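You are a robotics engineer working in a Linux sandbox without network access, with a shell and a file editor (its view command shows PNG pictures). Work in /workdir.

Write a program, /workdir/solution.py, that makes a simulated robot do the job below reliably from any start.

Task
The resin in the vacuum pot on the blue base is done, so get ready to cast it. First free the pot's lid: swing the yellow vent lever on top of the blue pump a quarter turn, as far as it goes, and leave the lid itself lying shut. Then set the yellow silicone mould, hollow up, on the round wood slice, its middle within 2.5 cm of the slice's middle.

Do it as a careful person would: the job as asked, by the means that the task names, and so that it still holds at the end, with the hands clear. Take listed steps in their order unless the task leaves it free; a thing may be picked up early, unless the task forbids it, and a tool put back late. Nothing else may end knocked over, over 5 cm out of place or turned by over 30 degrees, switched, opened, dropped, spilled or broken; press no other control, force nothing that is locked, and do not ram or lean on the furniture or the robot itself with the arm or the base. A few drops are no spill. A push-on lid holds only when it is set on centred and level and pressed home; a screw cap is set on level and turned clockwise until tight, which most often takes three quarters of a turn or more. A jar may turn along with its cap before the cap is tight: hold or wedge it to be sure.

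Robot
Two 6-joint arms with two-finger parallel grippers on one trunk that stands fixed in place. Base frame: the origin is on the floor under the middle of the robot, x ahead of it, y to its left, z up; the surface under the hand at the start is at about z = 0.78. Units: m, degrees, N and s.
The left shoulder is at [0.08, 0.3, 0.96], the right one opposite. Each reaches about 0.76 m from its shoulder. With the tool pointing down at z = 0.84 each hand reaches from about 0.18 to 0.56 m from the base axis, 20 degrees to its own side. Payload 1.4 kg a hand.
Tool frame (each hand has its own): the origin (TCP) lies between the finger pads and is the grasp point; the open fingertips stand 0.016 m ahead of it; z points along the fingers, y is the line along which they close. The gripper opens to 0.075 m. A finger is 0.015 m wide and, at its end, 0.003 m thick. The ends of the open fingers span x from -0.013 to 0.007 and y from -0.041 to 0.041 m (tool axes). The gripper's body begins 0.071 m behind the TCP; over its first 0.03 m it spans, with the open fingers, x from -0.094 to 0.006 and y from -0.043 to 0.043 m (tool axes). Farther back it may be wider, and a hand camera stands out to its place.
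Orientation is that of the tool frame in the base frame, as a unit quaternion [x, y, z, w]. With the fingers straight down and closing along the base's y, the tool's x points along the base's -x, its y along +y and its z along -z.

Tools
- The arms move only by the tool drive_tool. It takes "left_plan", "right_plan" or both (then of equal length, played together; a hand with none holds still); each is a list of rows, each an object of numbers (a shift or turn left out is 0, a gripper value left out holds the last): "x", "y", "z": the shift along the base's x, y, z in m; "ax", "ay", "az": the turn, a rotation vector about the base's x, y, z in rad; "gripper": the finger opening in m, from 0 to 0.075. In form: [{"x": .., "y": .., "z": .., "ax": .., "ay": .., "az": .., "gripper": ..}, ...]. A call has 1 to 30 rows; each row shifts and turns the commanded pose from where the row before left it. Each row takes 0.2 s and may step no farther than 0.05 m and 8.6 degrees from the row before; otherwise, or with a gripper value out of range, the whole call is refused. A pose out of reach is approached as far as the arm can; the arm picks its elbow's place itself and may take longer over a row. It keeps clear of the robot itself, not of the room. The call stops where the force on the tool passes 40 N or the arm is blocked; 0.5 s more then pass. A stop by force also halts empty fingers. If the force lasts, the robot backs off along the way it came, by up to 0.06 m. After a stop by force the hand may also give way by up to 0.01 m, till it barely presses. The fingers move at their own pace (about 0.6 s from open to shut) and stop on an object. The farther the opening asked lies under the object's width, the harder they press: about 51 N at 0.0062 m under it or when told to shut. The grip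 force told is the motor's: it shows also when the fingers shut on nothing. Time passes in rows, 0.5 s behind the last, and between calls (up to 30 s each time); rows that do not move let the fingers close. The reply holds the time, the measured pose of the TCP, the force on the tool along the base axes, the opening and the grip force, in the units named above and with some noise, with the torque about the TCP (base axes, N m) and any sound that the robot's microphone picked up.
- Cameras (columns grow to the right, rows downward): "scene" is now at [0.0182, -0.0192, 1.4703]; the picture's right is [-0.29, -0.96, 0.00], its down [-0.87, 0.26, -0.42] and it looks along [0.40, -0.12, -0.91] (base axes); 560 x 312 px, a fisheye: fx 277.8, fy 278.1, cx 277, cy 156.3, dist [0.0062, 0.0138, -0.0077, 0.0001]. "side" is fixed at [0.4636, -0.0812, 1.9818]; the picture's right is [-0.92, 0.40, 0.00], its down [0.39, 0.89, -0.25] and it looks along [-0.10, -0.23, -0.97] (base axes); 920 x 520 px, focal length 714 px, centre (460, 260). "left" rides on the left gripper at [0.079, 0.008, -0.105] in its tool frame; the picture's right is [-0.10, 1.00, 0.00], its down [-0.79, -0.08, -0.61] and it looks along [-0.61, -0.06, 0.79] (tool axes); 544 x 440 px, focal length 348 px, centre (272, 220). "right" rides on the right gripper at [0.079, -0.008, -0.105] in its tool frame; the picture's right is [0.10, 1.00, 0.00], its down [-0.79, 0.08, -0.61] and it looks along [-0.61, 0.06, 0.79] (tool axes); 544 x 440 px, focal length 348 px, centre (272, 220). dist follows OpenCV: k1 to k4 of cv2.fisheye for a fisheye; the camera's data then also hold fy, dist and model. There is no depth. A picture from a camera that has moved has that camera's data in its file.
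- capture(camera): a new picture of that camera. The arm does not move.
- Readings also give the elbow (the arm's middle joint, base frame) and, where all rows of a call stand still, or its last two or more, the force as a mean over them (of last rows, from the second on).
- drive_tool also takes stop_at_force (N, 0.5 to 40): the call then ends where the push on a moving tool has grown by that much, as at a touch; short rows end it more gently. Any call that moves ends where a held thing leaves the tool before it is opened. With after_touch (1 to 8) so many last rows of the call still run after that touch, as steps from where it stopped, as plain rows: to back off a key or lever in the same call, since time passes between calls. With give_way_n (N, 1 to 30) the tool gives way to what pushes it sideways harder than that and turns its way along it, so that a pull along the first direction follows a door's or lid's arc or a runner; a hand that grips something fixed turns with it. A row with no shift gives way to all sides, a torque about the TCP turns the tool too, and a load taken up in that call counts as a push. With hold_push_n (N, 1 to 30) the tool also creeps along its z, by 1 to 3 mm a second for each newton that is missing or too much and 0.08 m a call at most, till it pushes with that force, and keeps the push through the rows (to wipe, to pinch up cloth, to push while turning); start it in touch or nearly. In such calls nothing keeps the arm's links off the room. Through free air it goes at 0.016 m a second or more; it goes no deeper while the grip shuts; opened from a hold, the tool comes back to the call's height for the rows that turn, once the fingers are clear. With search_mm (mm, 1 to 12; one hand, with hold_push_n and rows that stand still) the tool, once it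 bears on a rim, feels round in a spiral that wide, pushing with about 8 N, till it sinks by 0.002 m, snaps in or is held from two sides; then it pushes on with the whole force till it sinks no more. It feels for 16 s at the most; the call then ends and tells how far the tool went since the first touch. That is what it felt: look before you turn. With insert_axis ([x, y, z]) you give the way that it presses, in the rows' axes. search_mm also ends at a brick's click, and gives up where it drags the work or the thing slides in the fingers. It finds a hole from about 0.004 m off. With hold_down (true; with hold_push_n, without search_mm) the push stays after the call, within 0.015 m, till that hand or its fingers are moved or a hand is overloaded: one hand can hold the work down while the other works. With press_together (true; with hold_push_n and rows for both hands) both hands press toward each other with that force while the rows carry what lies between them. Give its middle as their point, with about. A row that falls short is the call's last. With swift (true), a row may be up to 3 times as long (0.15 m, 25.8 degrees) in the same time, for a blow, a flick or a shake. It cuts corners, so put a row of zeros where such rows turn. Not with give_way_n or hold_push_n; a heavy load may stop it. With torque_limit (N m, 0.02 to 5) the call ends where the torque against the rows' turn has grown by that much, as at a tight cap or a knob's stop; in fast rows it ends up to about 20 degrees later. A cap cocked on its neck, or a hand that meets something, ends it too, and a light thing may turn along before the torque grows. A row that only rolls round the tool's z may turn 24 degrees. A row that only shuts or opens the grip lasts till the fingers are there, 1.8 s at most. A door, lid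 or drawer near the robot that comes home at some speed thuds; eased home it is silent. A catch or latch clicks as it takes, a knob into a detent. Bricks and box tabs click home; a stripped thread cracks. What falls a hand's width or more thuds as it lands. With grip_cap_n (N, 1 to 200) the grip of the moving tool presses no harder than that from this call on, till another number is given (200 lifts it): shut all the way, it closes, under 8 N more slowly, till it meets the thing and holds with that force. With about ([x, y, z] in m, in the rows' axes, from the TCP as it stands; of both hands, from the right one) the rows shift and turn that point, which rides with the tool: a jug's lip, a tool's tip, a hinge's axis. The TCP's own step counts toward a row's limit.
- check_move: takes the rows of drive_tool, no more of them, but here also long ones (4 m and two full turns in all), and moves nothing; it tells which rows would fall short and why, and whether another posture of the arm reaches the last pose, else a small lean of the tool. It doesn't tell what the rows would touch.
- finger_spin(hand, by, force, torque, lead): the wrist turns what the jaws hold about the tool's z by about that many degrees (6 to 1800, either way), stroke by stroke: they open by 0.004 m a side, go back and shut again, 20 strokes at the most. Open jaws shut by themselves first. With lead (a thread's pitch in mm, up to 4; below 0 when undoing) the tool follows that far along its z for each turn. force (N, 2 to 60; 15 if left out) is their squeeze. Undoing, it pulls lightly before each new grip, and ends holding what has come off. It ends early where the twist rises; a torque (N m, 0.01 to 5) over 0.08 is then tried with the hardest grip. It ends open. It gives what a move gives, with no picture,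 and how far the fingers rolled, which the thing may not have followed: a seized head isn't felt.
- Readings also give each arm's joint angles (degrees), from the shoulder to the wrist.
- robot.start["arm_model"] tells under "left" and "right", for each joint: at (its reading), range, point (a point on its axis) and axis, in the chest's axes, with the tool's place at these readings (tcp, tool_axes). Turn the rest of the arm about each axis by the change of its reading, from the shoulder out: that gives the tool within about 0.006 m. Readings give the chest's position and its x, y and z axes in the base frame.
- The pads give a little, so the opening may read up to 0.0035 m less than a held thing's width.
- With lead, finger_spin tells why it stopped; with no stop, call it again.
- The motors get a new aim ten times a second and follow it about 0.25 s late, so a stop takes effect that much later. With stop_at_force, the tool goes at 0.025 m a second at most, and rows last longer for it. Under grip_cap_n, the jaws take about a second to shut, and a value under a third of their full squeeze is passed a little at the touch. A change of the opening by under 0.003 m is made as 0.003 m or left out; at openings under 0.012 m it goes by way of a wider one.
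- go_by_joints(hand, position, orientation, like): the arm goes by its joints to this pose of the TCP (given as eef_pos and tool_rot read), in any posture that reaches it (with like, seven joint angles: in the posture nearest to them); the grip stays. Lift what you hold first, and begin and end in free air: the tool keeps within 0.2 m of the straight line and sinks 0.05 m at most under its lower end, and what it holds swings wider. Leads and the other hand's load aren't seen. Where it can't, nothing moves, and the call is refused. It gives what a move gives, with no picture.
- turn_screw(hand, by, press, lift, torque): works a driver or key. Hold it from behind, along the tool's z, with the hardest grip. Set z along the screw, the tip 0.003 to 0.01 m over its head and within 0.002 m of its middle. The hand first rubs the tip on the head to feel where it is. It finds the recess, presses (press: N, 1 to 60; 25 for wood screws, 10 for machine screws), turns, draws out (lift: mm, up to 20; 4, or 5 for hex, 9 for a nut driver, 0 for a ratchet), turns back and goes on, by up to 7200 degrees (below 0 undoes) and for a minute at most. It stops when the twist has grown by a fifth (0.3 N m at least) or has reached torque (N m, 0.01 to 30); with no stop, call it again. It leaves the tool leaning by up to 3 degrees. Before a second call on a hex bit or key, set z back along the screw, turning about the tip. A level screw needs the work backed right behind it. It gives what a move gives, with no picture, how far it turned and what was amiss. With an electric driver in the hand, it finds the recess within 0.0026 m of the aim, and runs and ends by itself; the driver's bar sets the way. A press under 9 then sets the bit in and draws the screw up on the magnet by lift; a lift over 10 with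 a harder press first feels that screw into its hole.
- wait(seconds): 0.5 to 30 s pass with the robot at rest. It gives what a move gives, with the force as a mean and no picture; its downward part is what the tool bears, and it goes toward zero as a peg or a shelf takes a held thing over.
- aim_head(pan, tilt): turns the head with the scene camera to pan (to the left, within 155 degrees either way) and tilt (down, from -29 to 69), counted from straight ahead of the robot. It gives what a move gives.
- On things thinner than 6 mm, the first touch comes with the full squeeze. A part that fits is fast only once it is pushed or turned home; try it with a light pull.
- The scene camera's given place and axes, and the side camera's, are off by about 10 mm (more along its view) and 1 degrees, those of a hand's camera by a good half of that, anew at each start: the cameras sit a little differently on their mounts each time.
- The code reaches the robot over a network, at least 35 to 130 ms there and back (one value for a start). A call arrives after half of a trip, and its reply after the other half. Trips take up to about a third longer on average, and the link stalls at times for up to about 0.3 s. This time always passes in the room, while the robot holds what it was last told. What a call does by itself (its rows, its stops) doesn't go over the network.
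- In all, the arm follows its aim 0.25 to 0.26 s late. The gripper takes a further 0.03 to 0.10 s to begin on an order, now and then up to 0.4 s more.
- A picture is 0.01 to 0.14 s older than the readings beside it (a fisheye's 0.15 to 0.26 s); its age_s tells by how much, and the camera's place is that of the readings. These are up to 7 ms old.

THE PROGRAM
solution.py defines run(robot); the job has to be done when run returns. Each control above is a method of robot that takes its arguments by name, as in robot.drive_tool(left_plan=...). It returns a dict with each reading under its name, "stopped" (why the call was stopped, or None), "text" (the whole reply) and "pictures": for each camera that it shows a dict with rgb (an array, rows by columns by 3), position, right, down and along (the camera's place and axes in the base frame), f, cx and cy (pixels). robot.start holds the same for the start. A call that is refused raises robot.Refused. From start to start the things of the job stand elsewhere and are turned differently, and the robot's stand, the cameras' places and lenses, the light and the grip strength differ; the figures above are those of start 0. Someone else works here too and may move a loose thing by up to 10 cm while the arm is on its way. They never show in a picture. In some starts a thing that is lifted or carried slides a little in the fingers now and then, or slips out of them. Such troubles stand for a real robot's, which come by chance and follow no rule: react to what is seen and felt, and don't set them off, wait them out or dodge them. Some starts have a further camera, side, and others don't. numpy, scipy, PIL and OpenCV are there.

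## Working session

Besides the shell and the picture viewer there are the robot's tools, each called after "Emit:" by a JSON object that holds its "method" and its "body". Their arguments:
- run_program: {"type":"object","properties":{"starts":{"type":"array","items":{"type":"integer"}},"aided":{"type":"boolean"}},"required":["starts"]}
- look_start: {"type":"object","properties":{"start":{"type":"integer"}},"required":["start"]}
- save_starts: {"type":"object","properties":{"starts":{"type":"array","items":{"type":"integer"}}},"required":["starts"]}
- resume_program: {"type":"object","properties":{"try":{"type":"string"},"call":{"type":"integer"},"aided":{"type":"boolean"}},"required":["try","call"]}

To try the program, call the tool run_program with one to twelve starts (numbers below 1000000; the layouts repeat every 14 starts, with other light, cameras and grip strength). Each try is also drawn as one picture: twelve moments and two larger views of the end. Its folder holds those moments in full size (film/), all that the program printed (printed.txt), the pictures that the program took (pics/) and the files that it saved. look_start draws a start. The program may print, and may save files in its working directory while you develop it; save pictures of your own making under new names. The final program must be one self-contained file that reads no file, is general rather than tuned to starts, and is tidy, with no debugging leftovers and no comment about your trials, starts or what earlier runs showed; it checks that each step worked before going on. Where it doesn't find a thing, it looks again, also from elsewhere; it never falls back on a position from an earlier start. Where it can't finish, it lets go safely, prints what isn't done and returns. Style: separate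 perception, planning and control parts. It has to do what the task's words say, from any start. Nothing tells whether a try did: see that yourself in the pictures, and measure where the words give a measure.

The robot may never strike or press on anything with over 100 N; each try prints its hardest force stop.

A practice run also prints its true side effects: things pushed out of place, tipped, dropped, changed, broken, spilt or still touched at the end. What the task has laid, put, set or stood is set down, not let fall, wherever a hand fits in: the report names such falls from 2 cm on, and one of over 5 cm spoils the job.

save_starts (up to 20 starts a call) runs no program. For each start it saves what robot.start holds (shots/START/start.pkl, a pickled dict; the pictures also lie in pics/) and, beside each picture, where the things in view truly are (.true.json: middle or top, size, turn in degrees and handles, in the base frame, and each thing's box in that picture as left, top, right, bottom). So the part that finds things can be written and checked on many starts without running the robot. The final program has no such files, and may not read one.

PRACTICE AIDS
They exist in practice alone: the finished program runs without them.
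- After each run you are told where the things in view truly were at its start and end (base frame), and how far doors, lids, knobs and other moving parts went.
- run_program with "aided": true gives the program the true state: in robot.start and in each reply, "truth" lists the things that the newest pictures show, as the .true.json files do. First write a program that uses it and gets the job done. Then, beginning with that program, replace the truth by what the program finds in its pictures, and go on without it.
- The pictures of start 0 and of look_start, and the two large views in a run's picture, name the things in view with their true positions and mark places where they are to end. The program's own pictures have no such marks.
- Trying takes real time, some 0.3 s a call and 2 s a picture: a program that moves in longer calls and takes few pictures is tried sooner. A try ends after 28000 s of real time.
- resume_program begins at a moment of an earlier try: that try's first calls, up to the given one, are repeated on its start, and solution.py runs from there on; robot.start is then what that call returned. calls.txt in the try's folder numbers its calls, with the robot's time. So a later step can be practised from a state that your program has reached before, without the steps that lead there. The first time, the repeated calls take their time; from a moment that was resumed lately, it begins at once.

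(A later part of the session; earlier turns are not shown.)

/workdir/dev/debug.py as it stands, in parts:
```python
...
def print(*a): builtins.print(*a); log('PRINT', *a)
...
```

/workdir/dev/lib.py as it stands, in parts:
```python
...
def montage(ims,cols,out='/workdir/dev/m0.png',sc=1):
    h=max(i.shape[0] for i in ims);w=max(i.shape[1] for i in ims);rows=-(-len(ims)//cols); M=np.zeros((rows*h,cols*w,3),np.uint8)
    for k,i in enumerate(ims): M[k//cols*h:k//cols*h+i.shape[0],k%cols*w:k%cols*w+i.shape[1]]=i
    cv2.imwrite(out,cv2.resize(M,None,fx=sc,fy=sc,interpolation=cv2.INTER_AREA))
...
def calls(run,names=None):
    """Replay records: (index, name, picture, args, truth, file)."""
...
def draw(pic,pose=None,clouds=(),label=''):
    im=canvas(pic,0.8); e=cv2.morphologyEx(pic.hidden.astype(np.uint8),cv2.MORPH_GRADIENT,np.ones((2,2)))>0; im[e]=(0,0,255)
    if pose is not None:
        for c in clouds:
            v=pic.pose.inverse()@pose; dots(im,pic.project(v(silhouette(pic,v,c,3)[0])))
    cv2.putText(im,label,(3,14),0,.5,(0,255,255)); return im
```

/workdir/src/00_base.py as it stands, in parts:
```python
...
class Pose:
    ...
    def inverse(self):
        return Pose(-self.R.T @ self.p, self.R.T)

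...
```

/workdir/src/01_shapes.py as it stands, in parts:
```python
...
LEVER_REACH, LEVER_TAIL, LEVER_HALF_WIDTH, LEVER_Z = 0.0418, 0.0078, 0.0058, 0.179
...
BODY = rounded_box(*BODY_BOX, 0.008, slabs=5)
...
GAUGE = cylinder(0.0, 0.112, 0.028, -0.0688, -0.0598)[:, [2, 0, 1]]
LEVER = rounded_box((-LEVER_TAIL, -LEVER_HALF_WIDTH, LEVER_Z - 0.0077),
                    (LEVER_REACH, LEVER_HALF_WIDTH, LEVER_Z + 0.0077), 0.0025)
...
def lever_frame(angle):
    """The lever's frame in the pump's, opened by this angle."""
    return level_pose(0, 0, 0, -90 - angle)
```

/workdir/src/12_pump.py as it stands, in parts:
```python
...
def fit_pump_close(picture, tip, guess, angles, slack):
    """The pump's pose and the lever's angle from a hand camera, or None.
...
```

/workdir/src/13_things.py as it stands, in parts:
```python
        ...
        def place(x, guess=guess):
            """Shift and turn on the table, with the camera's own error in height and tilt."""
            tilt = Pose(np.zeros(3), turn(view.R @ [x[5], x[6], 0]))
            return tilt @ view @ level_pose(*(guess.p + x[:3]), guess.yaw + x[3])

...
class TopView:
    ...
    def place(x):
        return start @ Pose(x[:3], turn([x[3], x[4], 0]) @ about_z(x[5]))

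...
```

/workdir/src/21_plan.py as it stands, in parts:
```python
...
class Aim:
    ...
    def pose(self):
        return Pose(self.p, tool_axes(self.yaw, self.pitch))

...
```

```bash
cd /workdir/dev; cat > t_pc.py <<'E'
from lib import *
ims=[]
for run in sys.argv[1:]:
  for n,name,pic,args,T,f in calls(os.path.basename(run),['fit_pump_close']):
    r=fit_pump_close(pic,*args); pose,ang=r or (args[1],args[2][0])
    print(run[-7:],n,'cam in pump',pose.inverse()(pic.pose.p)*1000,'pump',pose.p*1000,np.degrees(pose.R[:2,2]),f'{pose.yaw:.1f} {ang:.1f}',r is not None)
    ims.append(draw(pic,pose,(BODY,GAUGE,lever_frame(ang)(LEVER)),f'{n}'))
montage(ims[:12],4,sc=.8)
E
python t_pc.py 013_start12
```

```text
start12 6 cam in pump [-259.234 -206.433  268.312] pump [754.847  71.159 768.416] [ 0.501 -0.324] -1.5 -9.6 True
start12 9 cam in pump [-124.962 -138.787   93.233] pump [756.914  73.291 771.721] [ 1.542 -0.536] -0.6 0.2 True
start12 13 cam in pump [-101.855 -132.601   91.329] pump [757.228  83.939 776.478] [ 2.323 -1.977] -1.6 0.7 True
start12 16 cam in pump [-101.142 -128.62    92.103] pump [758.783  88.283 779.285] [ 2.785 -2.874] -2.1 1.0 True
start12 27 cam in pump [ -85.494 -110.042   72.955] pump [758.783  88.283 779.285] [ 2.785 -2.874] -2.1 1.0 False
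start12 29 cam in pump [ -85.584 -110.056   72.753] pump [758.783  88.283 779.285] [ 2.785 -2.874] -2.1 1.0 False
start12 38 cam in pump [-247.075 -194.074  245.209] pump [754.504  70.478 769.368] [ 0.53  -0.342] -1.3 -6.7 True
start12 44 cam in pump [-116.778 -140.024   84.907] pump [758.036  72.62  772.699] [ 1.487 -0.639] -0.8 0.3 True
start12 50 cam in pump [-103.274 -128.299   86.249] pump [755.891  76.718 773.564] [ 1.517 -0.646] -0.6 0.5 True
start12 53 cam in pump [-104.689 -124.727   87.694] pump [755.716  77.01  773.77 ] [ 1.576 -0.664] -0.6 0.6 True
start12 56 cam in pump [ -90.055 -110.696   78.516] pump [758.056  78.205 773.09 ] [ 1.683 -0.531] -0.6 0.7 True
start12 67 cam in pump [ -83.755 -105.699  100.917] pump [755.27   77.351 773.318] [ 1.903 -0.654] -0.9 1.2 True
start12 78 cam in pump [ -89.246 -106.931   89.479] pump [759.011  76.281 774.062] [ 1.537 -0.529] -0.7 0.7 True
start12 122 cam in pump [-290.953 -216.213  249.899] pump [752.359  67.805 768.027] [ 1.082 -0.015] -1.0 88.9 True
```

View /workdir/dev/m0.png

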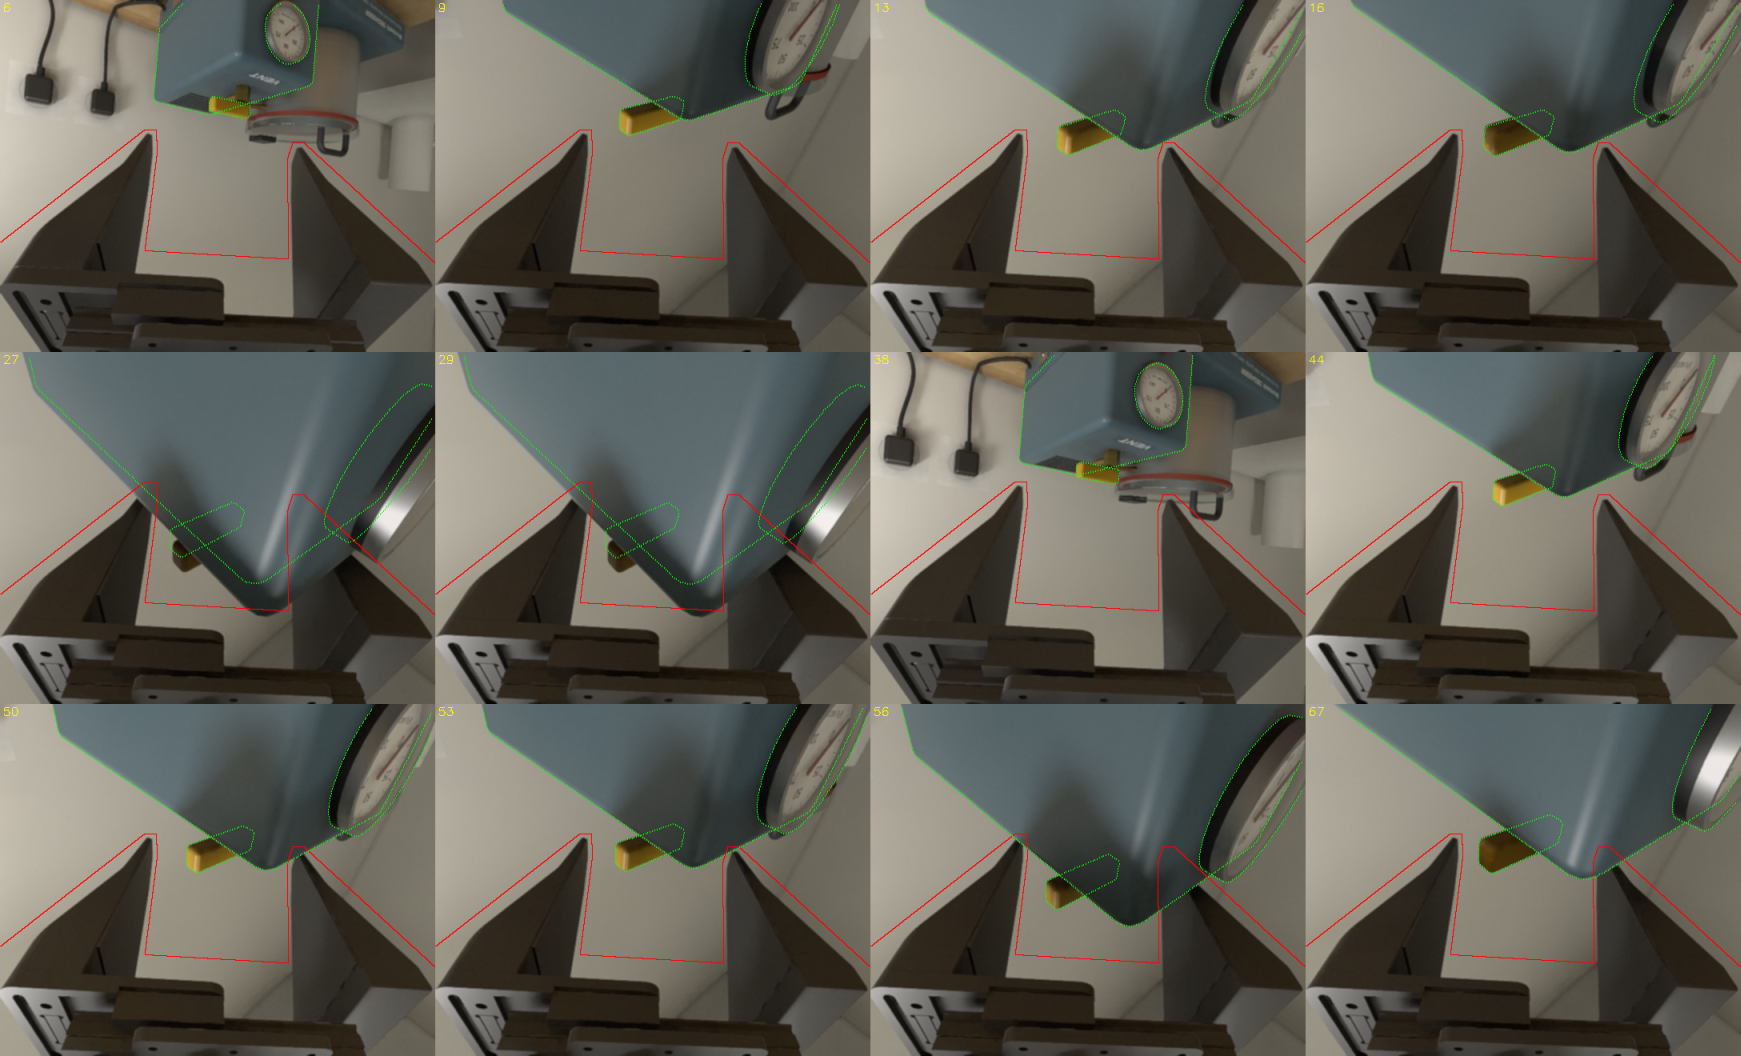

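```bash
cd /workdir/dev; grep -m3 "TEXT" ../runs/013_start12/log.txt | cut -c1-260; cat > t_pc2.py <<'E'
from lib import *
import lib
from multiprocessing import Pool
G=fit_pump_close.__globals__
orig=pump_contours
def variant(v):
    def pc(picture,place,angle,spacing):
        c=orig(picture,place,angle,spacing)
        def contours(x):
            b,g,l=c(x); eye=place(x).inverse().p
            if 'n' in v and np.linalg.norm(eye-[-.06,0,.11])<.2: return [b,l]
            return [b,g,l]
        return contours
    return pc
def one(a):
    run,v=a; G['pump_contours']=variant(v); seen=None; out=[]; ang=0
    for n,name,pic,args,T,f in calls(run,['fit_pump_close']):
        tip,guess,angles,slack=args
        if len(angles)>1:
            if seen is not None: break
        else: guess=seen; angles=[ang]; slack=0.006 if 't' in v and len(out)>1 else slack
        r=fit_pump_close(pic,tip,guess,angles,slack)
        if r is None: out.append(None); continue
        seen,ang=r; out.append(np.r_[seen((lever_frame(ang))([LEVER_REACH,0,LEVER_Z]))*1000,ang])
    A=np.array([o for o in out[1:] if o is not None])
    return f'{np.ptp(A[:,:2],axis=0).max():4.1f} z{np.ptp(A[:,2]):4.1f} a{A[-1,3]:4.1f} {sum(o is None for o in out)}'
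runs=[os.path.basename(r) for r in sorted(glob.glob('/workdir/runs/01[234]_*'))]; V=['','n','t','nt']
R=Pool(2).map(one,[(r,v) for r in runs for v in V])
for i,r in enumerate(runs): print(f'{r:12}',' | '.join(R[i*len(V):(i+1)*len(V)]))
E
python t_pc2.py
```

```text
[17] TEXT ['right hand out of reach, approached as far as the arm can: row 7 (row 7: the arm is stretched; short by 0.004 m and 0.0 degrees)']
[18] TEXT ['right hand out of reach, approached as far as the arm can: row 1 (row 1: the arm is stretched; short by 0.004 m and 0.0 degrees)']
[19] TEXT ['right hand out of reach, approached as far as the arm can: row 1 (row 1: the arm is stretched; short by 0.009 m and 0.0 degrees)']
012_start0    5.1 z 0.9 a 1.6 0 |  3.2 z 1.7 a 0.3 0 |  8.4 z 2.2 a 1.8 0 |  3.9 z 1.5 a 0.9 0
012_start1    2.2 z 1.2 a-0.0 0 |  4.9 z 3.2 a 0.1 0 |  2.2 z 1.2 a 0.0 0 |  2.4 z 1.4 a 0.1 0
012_start10   3.3 z 1.0 a 0.7 0 |  3.1 z 1.0 a 0.7 0 |  3.3 z 1.0 a 0.7 0 |  3.1 z 1.0 a 0.7 0
012_start3    5.0 z 2.0 a 0.6 0 |  7.2 z 2.2 a 0.1 0 |  5.0 z 2.0 a 0.4 0 |  6.7 z 1.6 a 0.2 0
013_start11  30.0 z 6.4 a-3.4 0 |  9.8 z 1.2 a 0.6 0 | 10.0 z 1.3 a-0.9 0 | 10.7 z 1.3 a-0.3 0
013_start12   7.8 z 5.6 a 1.0 2 | 10.6 z 8.7 a 1.5 2 |  9.3 z 1.1 a 0.7 0 |  5.0 z 2.2 a 0.5 2
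013_start13  13.8 z 2.4 a-3.5 0 |  5.5 z 3.1 a-1.6 0 |  7.5 z 2.4 a-3.2 0 |  3.7 z 2.8 a-2.0 0
013_start15   3.0 z 2.6 a 0.3 0 |  2.7 z 2.8 a-0.3 0 |  3.0 z 2.6 a 0.2 0 |  2.7 z 2.6 a-0.2 0
013_start2   11.3 z 1.7 a-5.7 0 | 10.7 z 2.3 a-9.8 1 |  6.5 z 1.8 a 2.2 0 |  8.7 z 2.1 a-8.3 0
013_start3    4.7 z 1.0 a 0.8 0 |  5.8 z 0.9 a 0.2 0 |  4.4 z 1.8 a 0.8 0 |  5.5 z 0.6 a 0.3 0
013_start4    6.1 z 3.2 a 0.6 0 |  6.1 z 4.4 a-0.1 0 |  5.9 z 3.0 a 0.7 0 |  5.7 z 4.0 a-0.0 0
013_start5    3.9 z 0.2 a-0.1 0 |  4.1 z 0.5 a-0.0 0 |  4.0 z 0.2 a-0.1 0 |  3.9 z 0.4 a-0.1 0
013_start6    6.5 z 1.8 a-0.7 0 |  5.0 z 1.0 a-0.7 0 |  6.3 z 1.6 a-0.5 0 |  5.0 z 1.1 a-0.7 0
013_start7    7.5 z 1.9 a 3.2 0 |  8.3 z 1.8 a 3.1 0 | 10.0 z 2.1 a 3.6 0 | 12.2 z 2.6 a 0.1 0
013_start8    5.2 z 2.0 a 0.1 0 |  6.5 z 3.4 a-0.4 0 |  4.1 z 0.9 a 0.4 0 |  5.9 z 2.7 a-0.2 0
013_start9    6.4 z 1.0 a 2.6 0 | 16.0 z 3.5 a 4.1 0 |  3.5 z 0.6 a 7.2 0 |  3.9 z 1.0 a 3.0 0
014_start15   2.2 z 2.8 a 0.3 0 |  1.9 z 2.9 a-0.3 0 |  2.2 z 2.8 a 0.3 0 |  1.9 z 2.9 a-0.2 0
014_start4    7.6 z 4.4 a 0.1 0 |  6.0 z 3.7 a-0.3 0 |  7.0 z 3.9 a 0.3 0 |  5.7 z 3.9 a-0.3 0
```

```bash
cd /workdir/dev; python t_pc.py 013_start11 013_start7 | head -12
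```

```text
start11 7 cam in pump [-111.245 -203.493  261.761] pump [ 547.363 -590.447  777.744] [0.094 1.953] -43.0 -0.2 True
start11 10 cam in pump [ -88.892 -194.387  165.286] pump [ 545.332 -587.947  778.792] [0.842 1.359] -46.4 -1.8 True
start11 15 cam in pump [ -84.652 -175.579  162.391] pump [ 548.339 -585.902  779.002] [1.263 1.583] -47.2 -3.6 True
start11 19 cam in pump [ -88.871 -168.135  164.026] pump [ 549.04  -586.029  778.637] [1.315 1.719] -45.5 -2.2 True
start11 24 cam in pump [ -94.851 -146.429  138.786] pump [ 547.634 -582.329  781.565] [6.473 1.907] -39.0 -3.3 True
start11 29 cam in pump [ -77.275 -146.009  136.808] pump [ 543.635 -582.434  783.067] [9.023 3.321] -37.0 -2.2 True
start11 34 cam in pump [ -77.274 -137.401  137.469] pump [ 541.103 -582.242  782.51 ] [8.654 3.878] -33.2 -3.4 True
start11 76 cam in pump [-111.295 -204.719  256.746] pump [ 546.481 -590.652  777.975] [0.487 2.146] -42.7 90.0 True
_start7 7 cam in pump [ -98.706 -202.813  267.769] pump [ 575.122 -545.851  778.172] [ 1.601 -1.54 ] -47.8 0.7 True
_start7 10 cam in pump [-102.88  -184.954  174.217] pump [ 576.983 -549.786  775.821] [ 1.33 -2.37] -45.5 10.1 True
_start7 14 cam in pump [-101.62  -170.696  164.123] pump [ 573.017 -538.737  775.941] [ 3.598 -3.203] -40.0 8.2 True
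_start7 17 cam in pump [ -83.209 -167.439  165.475] pump [ 565.77  -537.515  775.62 ] [ 4.782 -3.782] -39.8 8.5 True
```

View /workdir/dev/m0.png

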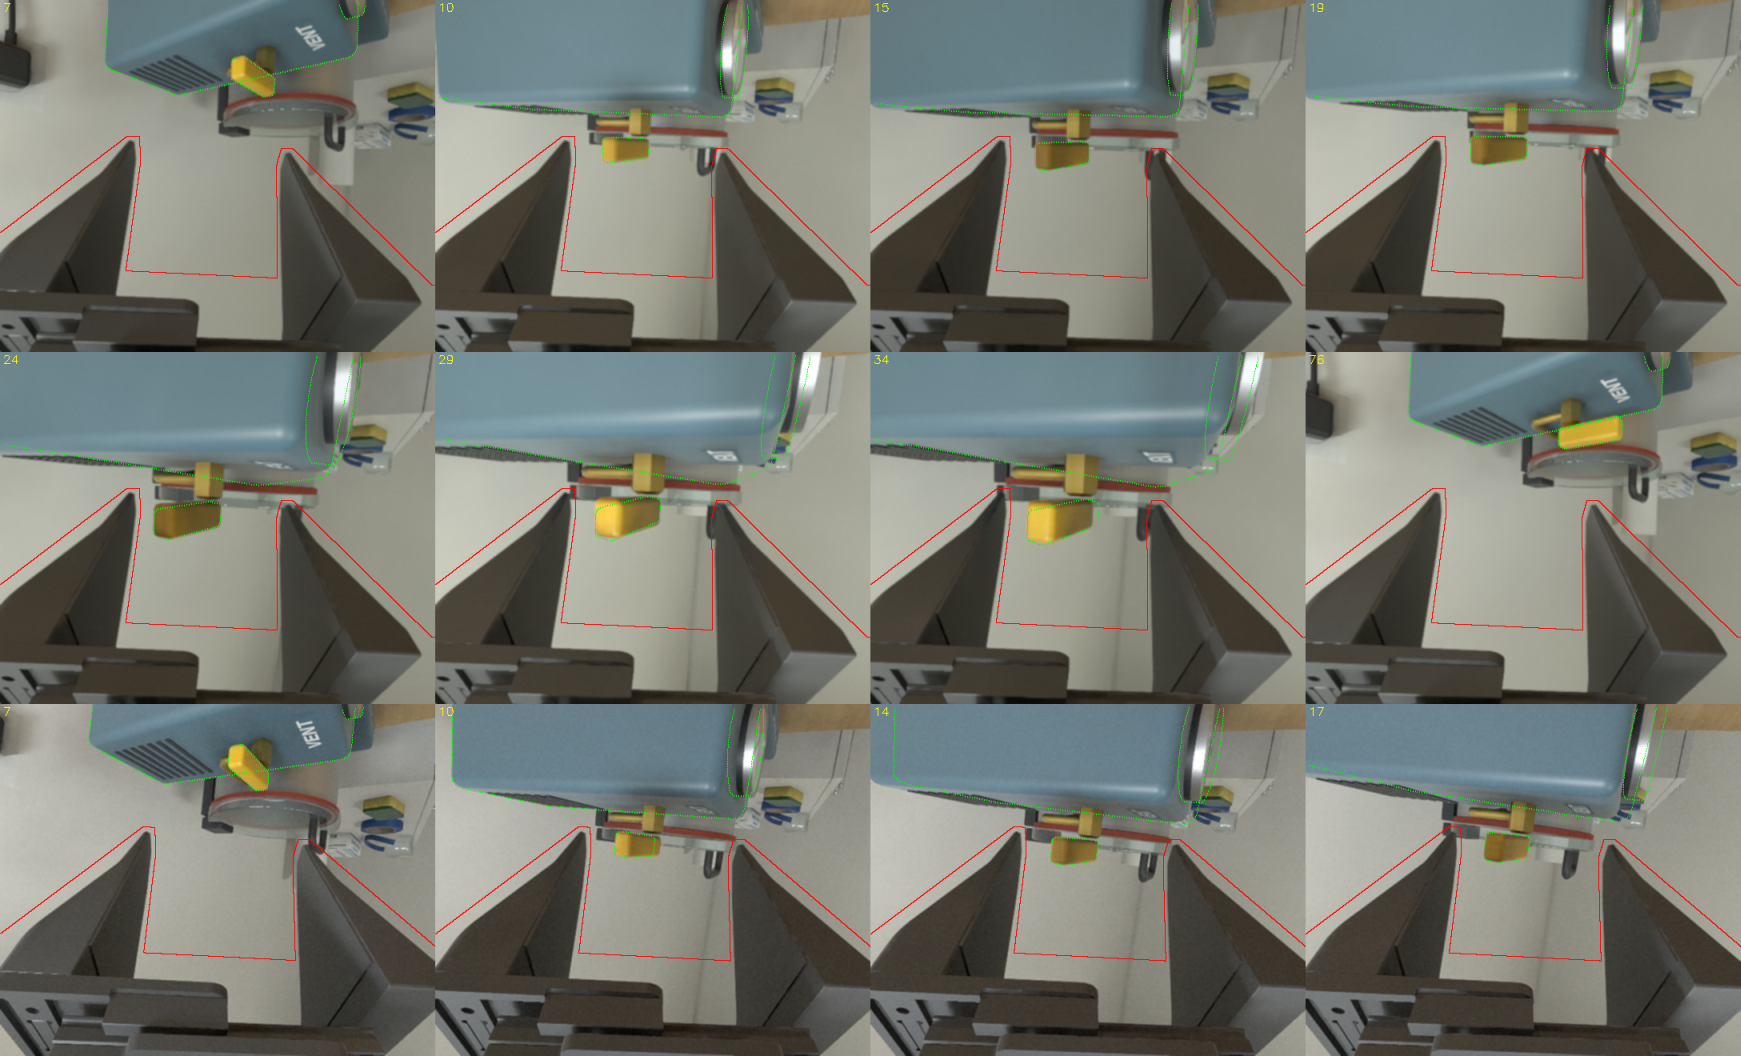

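```bash
cd /workdir && cat build.sh && wc -l src/*.py && cat src/00_base.py src/01_shapes.py src/10_vision.py
```

```text
#!/bin/bash
cd /workdir; cat src/*.py > solution.py; [ "$1" = dev ] && cat dev/debug.py >> solution.py; python -m py_compile solution.py && wc -l solution.py
  106 src/00_base.py
   44 src/01_shapes.py
  191 src/10_vision.py
   32 src/11_fingers.py
   57 src/12_pump.py
  148 src/13_things.py
   46 src/20_arm.py
  163 src/21_plan.py
   97 src/30_arm.py
  281 src/31_job.py
 1165 total
"""Vent the vacuum pot, then set the silicone mould on the wood slice.

The file has four parts: shapes and geometry, perception (model fits in the head
and hand cameras), planning (reach and clearance), and control (the job itself).
Lengths are in metres and angles in degrees unless noted.
"""
import copy
import itertools
from dataclasses import dataclass, replace

import cv2
import numpy as np
from scipy.spatial.transform import Rotation

# ---------------------------------------------------------------------------
# Shapes and geometry
# ---------------------------------------------------------------------------

UP = np.array([0.0, 0.0, 1.0])
TABLE_Z = 0.78


def first(results):
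    """The first result that is not None, if any."""
    return next((result for result in results if result is not None), None)


def unit(v):
    v = np.asarray(v, float)
    return v / np.linalg.norm(v, axis=-1, keepdims=True)


def wrap(angle, period=360.0):
    return (angle + period / 2) % period - period / 2


def heading(angle):
    """The level unit vector at this azimuth."""
    return np.array([np.cos(np.radians(angle)), np.sin(np.radians(angle)), 0.0])


def azimuth(v):
    return np.degrees(np.arctan2(v[1], v[0]))


def about_z(angle):
    return np.column_stack([heading(angle), heading(angle + 90), UP])


def turn(rotation_vector):
    """The matrix of a rotation vector given in degrees."""
    return cv2.Rodrigues(np.radians(np.asarray(rotation_vector, float)))[0]


def turn_between(start, end):
    """The rotation vector, in degrees, that takes one orientation to the other."""
    return Rotation.from_matrix(end @ start.T).as_rotvec(degrees=True)


def tool_axes(yaw, pitch):
    """The tool points along azimuth yaw, pitch below level; its jaws close level."""
    z = heading(yaw) * np.cos(np.radians(pitch)) - UP * np.sin(np.radians(pitch))
    y = heading(yaw + 90)
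    return np.column_stack([np.cross(y, z), y, z])


@dataclass(frozen=True)
class Pose:
    """A frame: its origin and its axes (as columns) in a parent frame."""
    p: np.ndarray
    R: np.ndarray

    def __call__(self, points):
        return np.asarray(points, float) @ self.R.T + self.p

    def __matmul__(self, other):
        return Pose(self(other.p), self.R @ other.R)

    def inverse(self):
        return Pose(-self.R.T @ self.p, self.R.T)

    def shifted(self, shift):
        return Pose(self.p + shift, self.R)

    @property
    def yaw(self):
        return azimuth(self.R[:, 0])


def level_pose(x, y, z, yaw):
    return Pose(np.array([x, y, z], float), about_z(yaw))


def rounded_box(low, high, radius, slabs=2):
    """Points whose convex hull is a box with rounded edges."""
    low, high = np.array(low) + radius, np.array(high) - radius
    corners = list(itertools.product(np.linspace(low[0], high[0], slabs), *zip(low[1:], high[1:])))
    ball = unit([d for d in itertools.product((-1, -0.45, 0, 0.45, 1), repeat=3) if max(map(abs, d)) == 1])
    return (np.array(corners)[:, None] + radius * ball).reshape(-1, 3)


def cylinder(x, y, radius, bottom, top, sides=48):
    """Points whose convex hull is an upright cylinder."""
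    ring = np.array([radius * heading(a) + [x, y, 0] for a in np.arange(sides) * 360 / sides])
    return np.vstack([ring + UP * bottom, ring + UP * top])

# The pump's frame: origin on the table under the lever's pivot, x toward the pump's
# back, y toward the pot.  The shut lever points along -y and opens clockwise to -x.
BODY_BOX = ((-0.0598, -0.0549, 0.03), (0.159, 0.0549, 0.15))
PLINTH_BOX = ((-0.07, -0.06, 0.0), (0.17, 0.27, 0.03))
POT_BOX = ((-0.045, 0.065, 0.03), (0.17, 0.255, 0.22))
LEVER_REACH, LEVER_TAIL, LEVER_HALF_WIDTH, LEVER_Z = 0.0418, 0.0078, 0.0058, 0.179
LEVER_TRAVEL, LEVER_ANGLES = 90.0, (0, 30, 60, 90)
BODY = rounded_box(*BODY_BOX, 0.008, slabs=5)
PLINTH = rounded_box(*PLINTH_BOX, 0.004)
POT = cylinder(0.05, 0.16, 0.085, 0.03, 0.175)
GAUGE = cylinder(0.0, 0.112, 0.028, -0.0688, -0.0598)[:, [2, 0, 1]]
LEVER = rounded_box((-LEVER_TAIL, -LEVER_HALF_WIDTH, LEVER_Z - 0.0077),
                    (LEVER_REACH, LEVER_HALF_WIDTH, LEVER_Z + 0.0077), 0.0025)

# The mould's and the slice's frames lie in the middle of their undersides; the mould's x runs along it.
MOULD_HALF, MOULD_HEIGHT = np.array([0.042, 0.030]), 0.016
SLICE_RADIUS, FACE_RADIUS, SLICE_HEIGHT = 0.0475, 0.0445, 0.014
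ROUND = np.array([heading(a)[:2] for a in np.arange(0, 360, 6)])
SQUARISH = np.sign(ROUND) * np.abs(ROUND) ** 0.57
MOULD = np.vstack([np.c_[SQUARISH * (MOULD_HALF - inset), np.full(len(ROUND), z)]
                   for inset, z in ((0.001, 0.0), (0.0, 0.004), (0.0005, 0.009), (0.002, 0.013), (0.006, MOULD_HEIGHT))])
RIM, HOLLOW = SQUARISH * (MOULD_HALF - 0.009), SQUARISH * [0.021, 0.011]
FACE = cylinder(0, 0, FACE_RADIUS, SLICE_HEIGHT, SLICE_HEIGHT)

# The outline of the open +y finger as its hand's camera sees it, in the tool frame.
OPEN = 0.075
FINGER_OUTLINE = np.array([(0.006, 0.0512, -0.025), (0.006, 0.045, -0.0106), (0.006, 0.0399, 0.016),
                           (0.006, 0.0375, 0.016), (-0.0045, 0.0375, 0.0155), (-0.0334, 0.0375, -0.0256)])
# Outer points of the hand in the tool frame: fingertips, finger roots, palm, motor and camera.
HAND = np.array([point for xs, ys, zs in (((-0.005, 0.006), (-0.04, 0.04), (0.016,)),
                                          ((-0.06, 0.006), (-0.07, 0.07), (-0.06,)),
                                          ((-0.094, -0.044, 0.006), (-0.055, 0.055), (-0.07, -0.1)),
                                          ((-0.08, -0.01), (-0.035, 0.035), (-0.17,)),
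                                          ((0.065, 0.1), (-0.022, 0.022), (-0.13, -0.095)))
                 for point in itertools.product(xs, ys, zs)])
# The plate that the arms stand on, about the chest's frame.
CHEST_BOX = ((-0.1, -0.435, -0.13), (0.165, 0.435, -0.07))


def lever_frame(angle):
    """The lever's frame in the pump's, opened by this angle."""
    return level_pose(0, 0, 0, -90 - angle)


# ---------------------------------------------------------------------------
# Perception
# ---------------------------------------------------------------------------

class Picture:
    """A picture with its camera: pose (x right, y down, z along) and lens.

    `doubt` is how many degrees the camera's pose may be off; `hidden` marks covered pixels.
    """

    def __init__(self, data):
        self.rgb = cv2.GaussianBlur(np.asarray(data["rgb"], np.float32), (0, 0), 0.7)
        axes = np.column_stack([data["right"], data["down"], data["along"]])
        self.pose = Pose(np.array(data["position"], float), Rotation.from_matrix(axes).as_matrix())
        self.focal = np.array([data["f"], data.get("fy", data["f"])], float)
        self.centre = np.array([data["cx"], data["cy"]], float) - 0.5
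        self.dist = np.array(data["dist"], float) if data.get("model") == "fisheye" else None
        self.size = np.array(self.rgb.shape[1::-1])
        red, green, blue = np.log(np.moveaxis(self.rgb, 2, 0) + 10)
        self.light = (red + green + blue) / 3
        self.blue = blue - red
        self.yellow = green - blue - 0.5 * np.abs(red - green)
        self.doubt, self.hidden = 1.0, np.zeros(red.shape, bool)

    def _bend(self, angle):
        return angle * np.polyval(np.r_[self.dist[::-1], 1], angle ** 2)

    def project(self, points):
        """The pixels of points given in the camera's frame."""
        side, depth = points[..., :2], points[..., 2:]
        if self.dist is None:
            return side / np.maximum(depth, 1e-4) * self.focal + self.centre
        off_axis = np.linalg.norm(side, axis=-1, keepdims=True) + 1e-9
        bent = self._bend(np.minimum(np.arctan2(off_axis, depth), 1.5))
        return side / off_axis * bent * self.focal + self.centre

    def ray(self, pixel):
        """The direction, in the camera's frame, in which a pixel looks."""
        side = (np.asarray(pixel, float) - self.centre) / self.focal
        if self.dist is None:
            return unit(np.r_[side, 1])
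        angles = np.linspace(0, 1.4, 141)
        bent = np.linalg.norm(side) + 1e-9
        angle = np.interp(bent, self._bend(angles), angles)
        return np.r_[side / bent * np.sin(angle), np.cos(angle)]

    def shows(self, pixels, margin=4):
        return np.all((pixels > margin) & (pixels < self.size - 1 - margin), axis=-1)

    def mask(self, *clouds):
        """The pixels covered by convex shapes given in the camera's frame."""
        mask = np.zeros(self.light.shape, np.uint8)
        for cloud in clouds:
            cloud = cloud[cloud[:, 2] > 0.015]
            if len(cloud) > 2:
                hull = cv2.convexHull(np.round(self.project(cloud) * 8).astype(np.int32))
                cv2.fillConvexPoly(mask, hull, 1, shift=3)
        return mask > 0

    def without(self, covered):
        """The same picture with more pixels hidden."""
        other = copy.copy(self)
        other.hidden = self.hidden | covered
        return other


def sample(image, pixels):
    pixels = np.asarray(pixels, np.float32)
    return cv2.remap(image, pixels[..., 0], pixels[..., 1], cv2.INTER_LINEAR, borderMode=cv2.BORDER_REPLICATE)


def trace(picture, corners, spacing):
    """Evenly spaced points along a polyline, with its left-hand normals in the picture."""
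    pixels = picture.project(corners)
    steps = np.diff(pixels, axis=0)
    lengths = np.linalg.norm(steps, axis=1) + 1e-9
    ends = np.cumsum(lengths)
    along = np.arange(spacing / 2, ends[-1], spacing)
    index = np.searchsorted(ends, along)
    share = 1 - (ends[index] - along) / lengths[index]
    near, far = corners[index], corners[index + 1]
    share = share * near[:, 2] / (share * near[:, 2] + (1 - share) * far[:, 2])
    normals = steps[index][:, ::-1] * [1, -1] / lengths[index, None]
    return near + share[:, None] * (far - near), normals


def silhouette(picture, placed, cloud, spacing):
    """Points on a convex shape's outline (in its own frame) and their outward normals."""
    points = placed(cloud)
    points = points[points[:, 2] > 0.015]
    if len(points) < 3:
        return np.zeros((0, 3)), np.zeros((0, 2))
    hull = cv2.convexHull(picture.project(points).astype(np.float32), returnPoints=False).ravel()
    points, normals = trace(picture, points[np.r_[hull, hull[0]]], spacing)
    seen = picture.shows(picture.project(points))
    return placed.inverse()(points[seen]), normals[seen]


def behind_box(points, eye, box):
    """Which points a box hides from the eye."""
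    rays = points - eye + 1e-9
    low, high = (np.array(box[0]) + 0.001 - eye) / rays, (np.array(box[1]) - 0.001 - eye) / rays
    enter, leave = np.minimum(low, high).max(axis=1), np.maximum(low, high).min(axis=1)
    return (enter < leave) & (enter < 0.97) & (leave > 0)


def find_edges(picture, cue, least, pixels, normals, reach):
    """Search along each normal for the place where the cue drops by at least `least`.

    Returns the pixels found, set on the nearest colour edge, and which searches succeeded.
    """
    offsets = np.arange(-reach - 2, reach + 3)
    profile = sample(cue, pixels[:, None] + offsets[:, None] * normals[:, None])
    drop = profile[:, :-4] - profile[:, 4:]
    best = np.argmax(np.minimum(drop, 3 * least + 0.3 * drop) * np.exp(-0.5 * (offsets[2:-2] / reach) ** 2), axis=1)
    rows = np.arange(len(pixels))
    found = pixels + offsets[2:-2][best, None] * normals
    near = np.arange(-3, 3.1, 0.5)
    colours = sample(picture.rgb, found[:, None] + near[:, None] * normals[:, None])
    change = np.linalg.norm(colours[:, 2:] - colours[:, :-2], axis=2) * np.exp(-0.5 * (near[1:-1] / 2.5) ** 2)
    weight = np.maximum(change - 0.6 * change.max(axis=1, keepdims=True), 0) + 1e-9
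    found = found + (weight @ near[1:-1] / weight.sum(axis=1))[:, None] * normals
    return found, drop[rows, best] > least


@dataclass
class Contour:
    """One part's outline for a fit: `place` maps the parameters to its pose in the camera."""
    name: str
    place: object
    points: np.ndarray
    normals: np.ndarray
    cue: np.ndarray
    least: float

    def only(self, keep):
        return replace(self, points=self.points[keep], normals=self.normals[keep])


@dataclass
class Fit:
    """The fitted parameters, and for each part how many outline points matched, of how many."""
    x: np.ndarray
    matched: dict
    tried: dict

    def share(self, name):
        return self.matched.get(name, 0) / max(self.tried.get(name, 0), 8)


def fit_contours(picture, contours, start, prior, spread, reaches, grain=1.5):
    """Move a model's parameters until its contours lie on the picture's edges.

    `contours(x)` lists the model's contours; `prior` and `spread` say what x is expected
    to be; an edge within `grain` pixels of its contour is a match.
    """
    x, spread = np.array(start, float), np.array(spread, float)
    matched, tried = {}, {}
    for reach in reaches:
        parts, matched, tried = [], {}, {}
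        for contour in contours(x):
            if len(contour.points):
                u, v = picture.project(contour.place(x)(contour.points)).round().astype(int).T
                contour = contour.only(~picture.hidden[np.clip(v, 0, picture.size[1] - 1), np.clip(u, 0, picture.size[0] - 1)])
            if len(contour.points):
                pixels = picture.project(contour.place(x)(contour.points))
                edges, good = find_edges(picture, contour.cue, contour.least, pixels, contour.normals, reach)
                parts.append((contour.only(good), edges[good]))
                tried[contour.name] = len(good)
        if not parts:
            break

        def misses(x, parts=parts):
            return [np.sum((picture.project(c.place(x)(c.points)) - edges) * c.normals, axis=1) for c, edges in parts]

        error = np.concatenate(misses(x))
        slope = np.column_stack([(np.concatenate(misses(x + 0.01 * step)) - error) / 0.01 for step in np.diag(spread)])
        step, scale = np.zeros(len(x)), max(grain / 2, reach / 4)
        for _ in range(6):
            weight = 0.25 / scale ** 2 / (1 + ((error + slope @ step) / scale) ** 2)
            step = -np.linalg.solve(slope.T * weight @ slope + np.eye(len(x)),
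                                    slope.T * weight @ error + (x - prior) / spread)
        x = x + step * spread
        matched = {c.name: int(np.sum(np.abs(miss) < grain)) for (c, _), miss in zip(parts, misses(x))}
    return Fit(x, matched, tried)


def peaks(image, least, apart, count):
    """The (row, column) indices of an image's highest local maxima."""
    top = (image >= cv2.dilate(image, np.ones((2 * apart + 1,) * 2, np.uint8))) & (image > least)
    return sorted(map(tuple, np.argwhere(top)), key=lambda index: -image[index])[:count]
```

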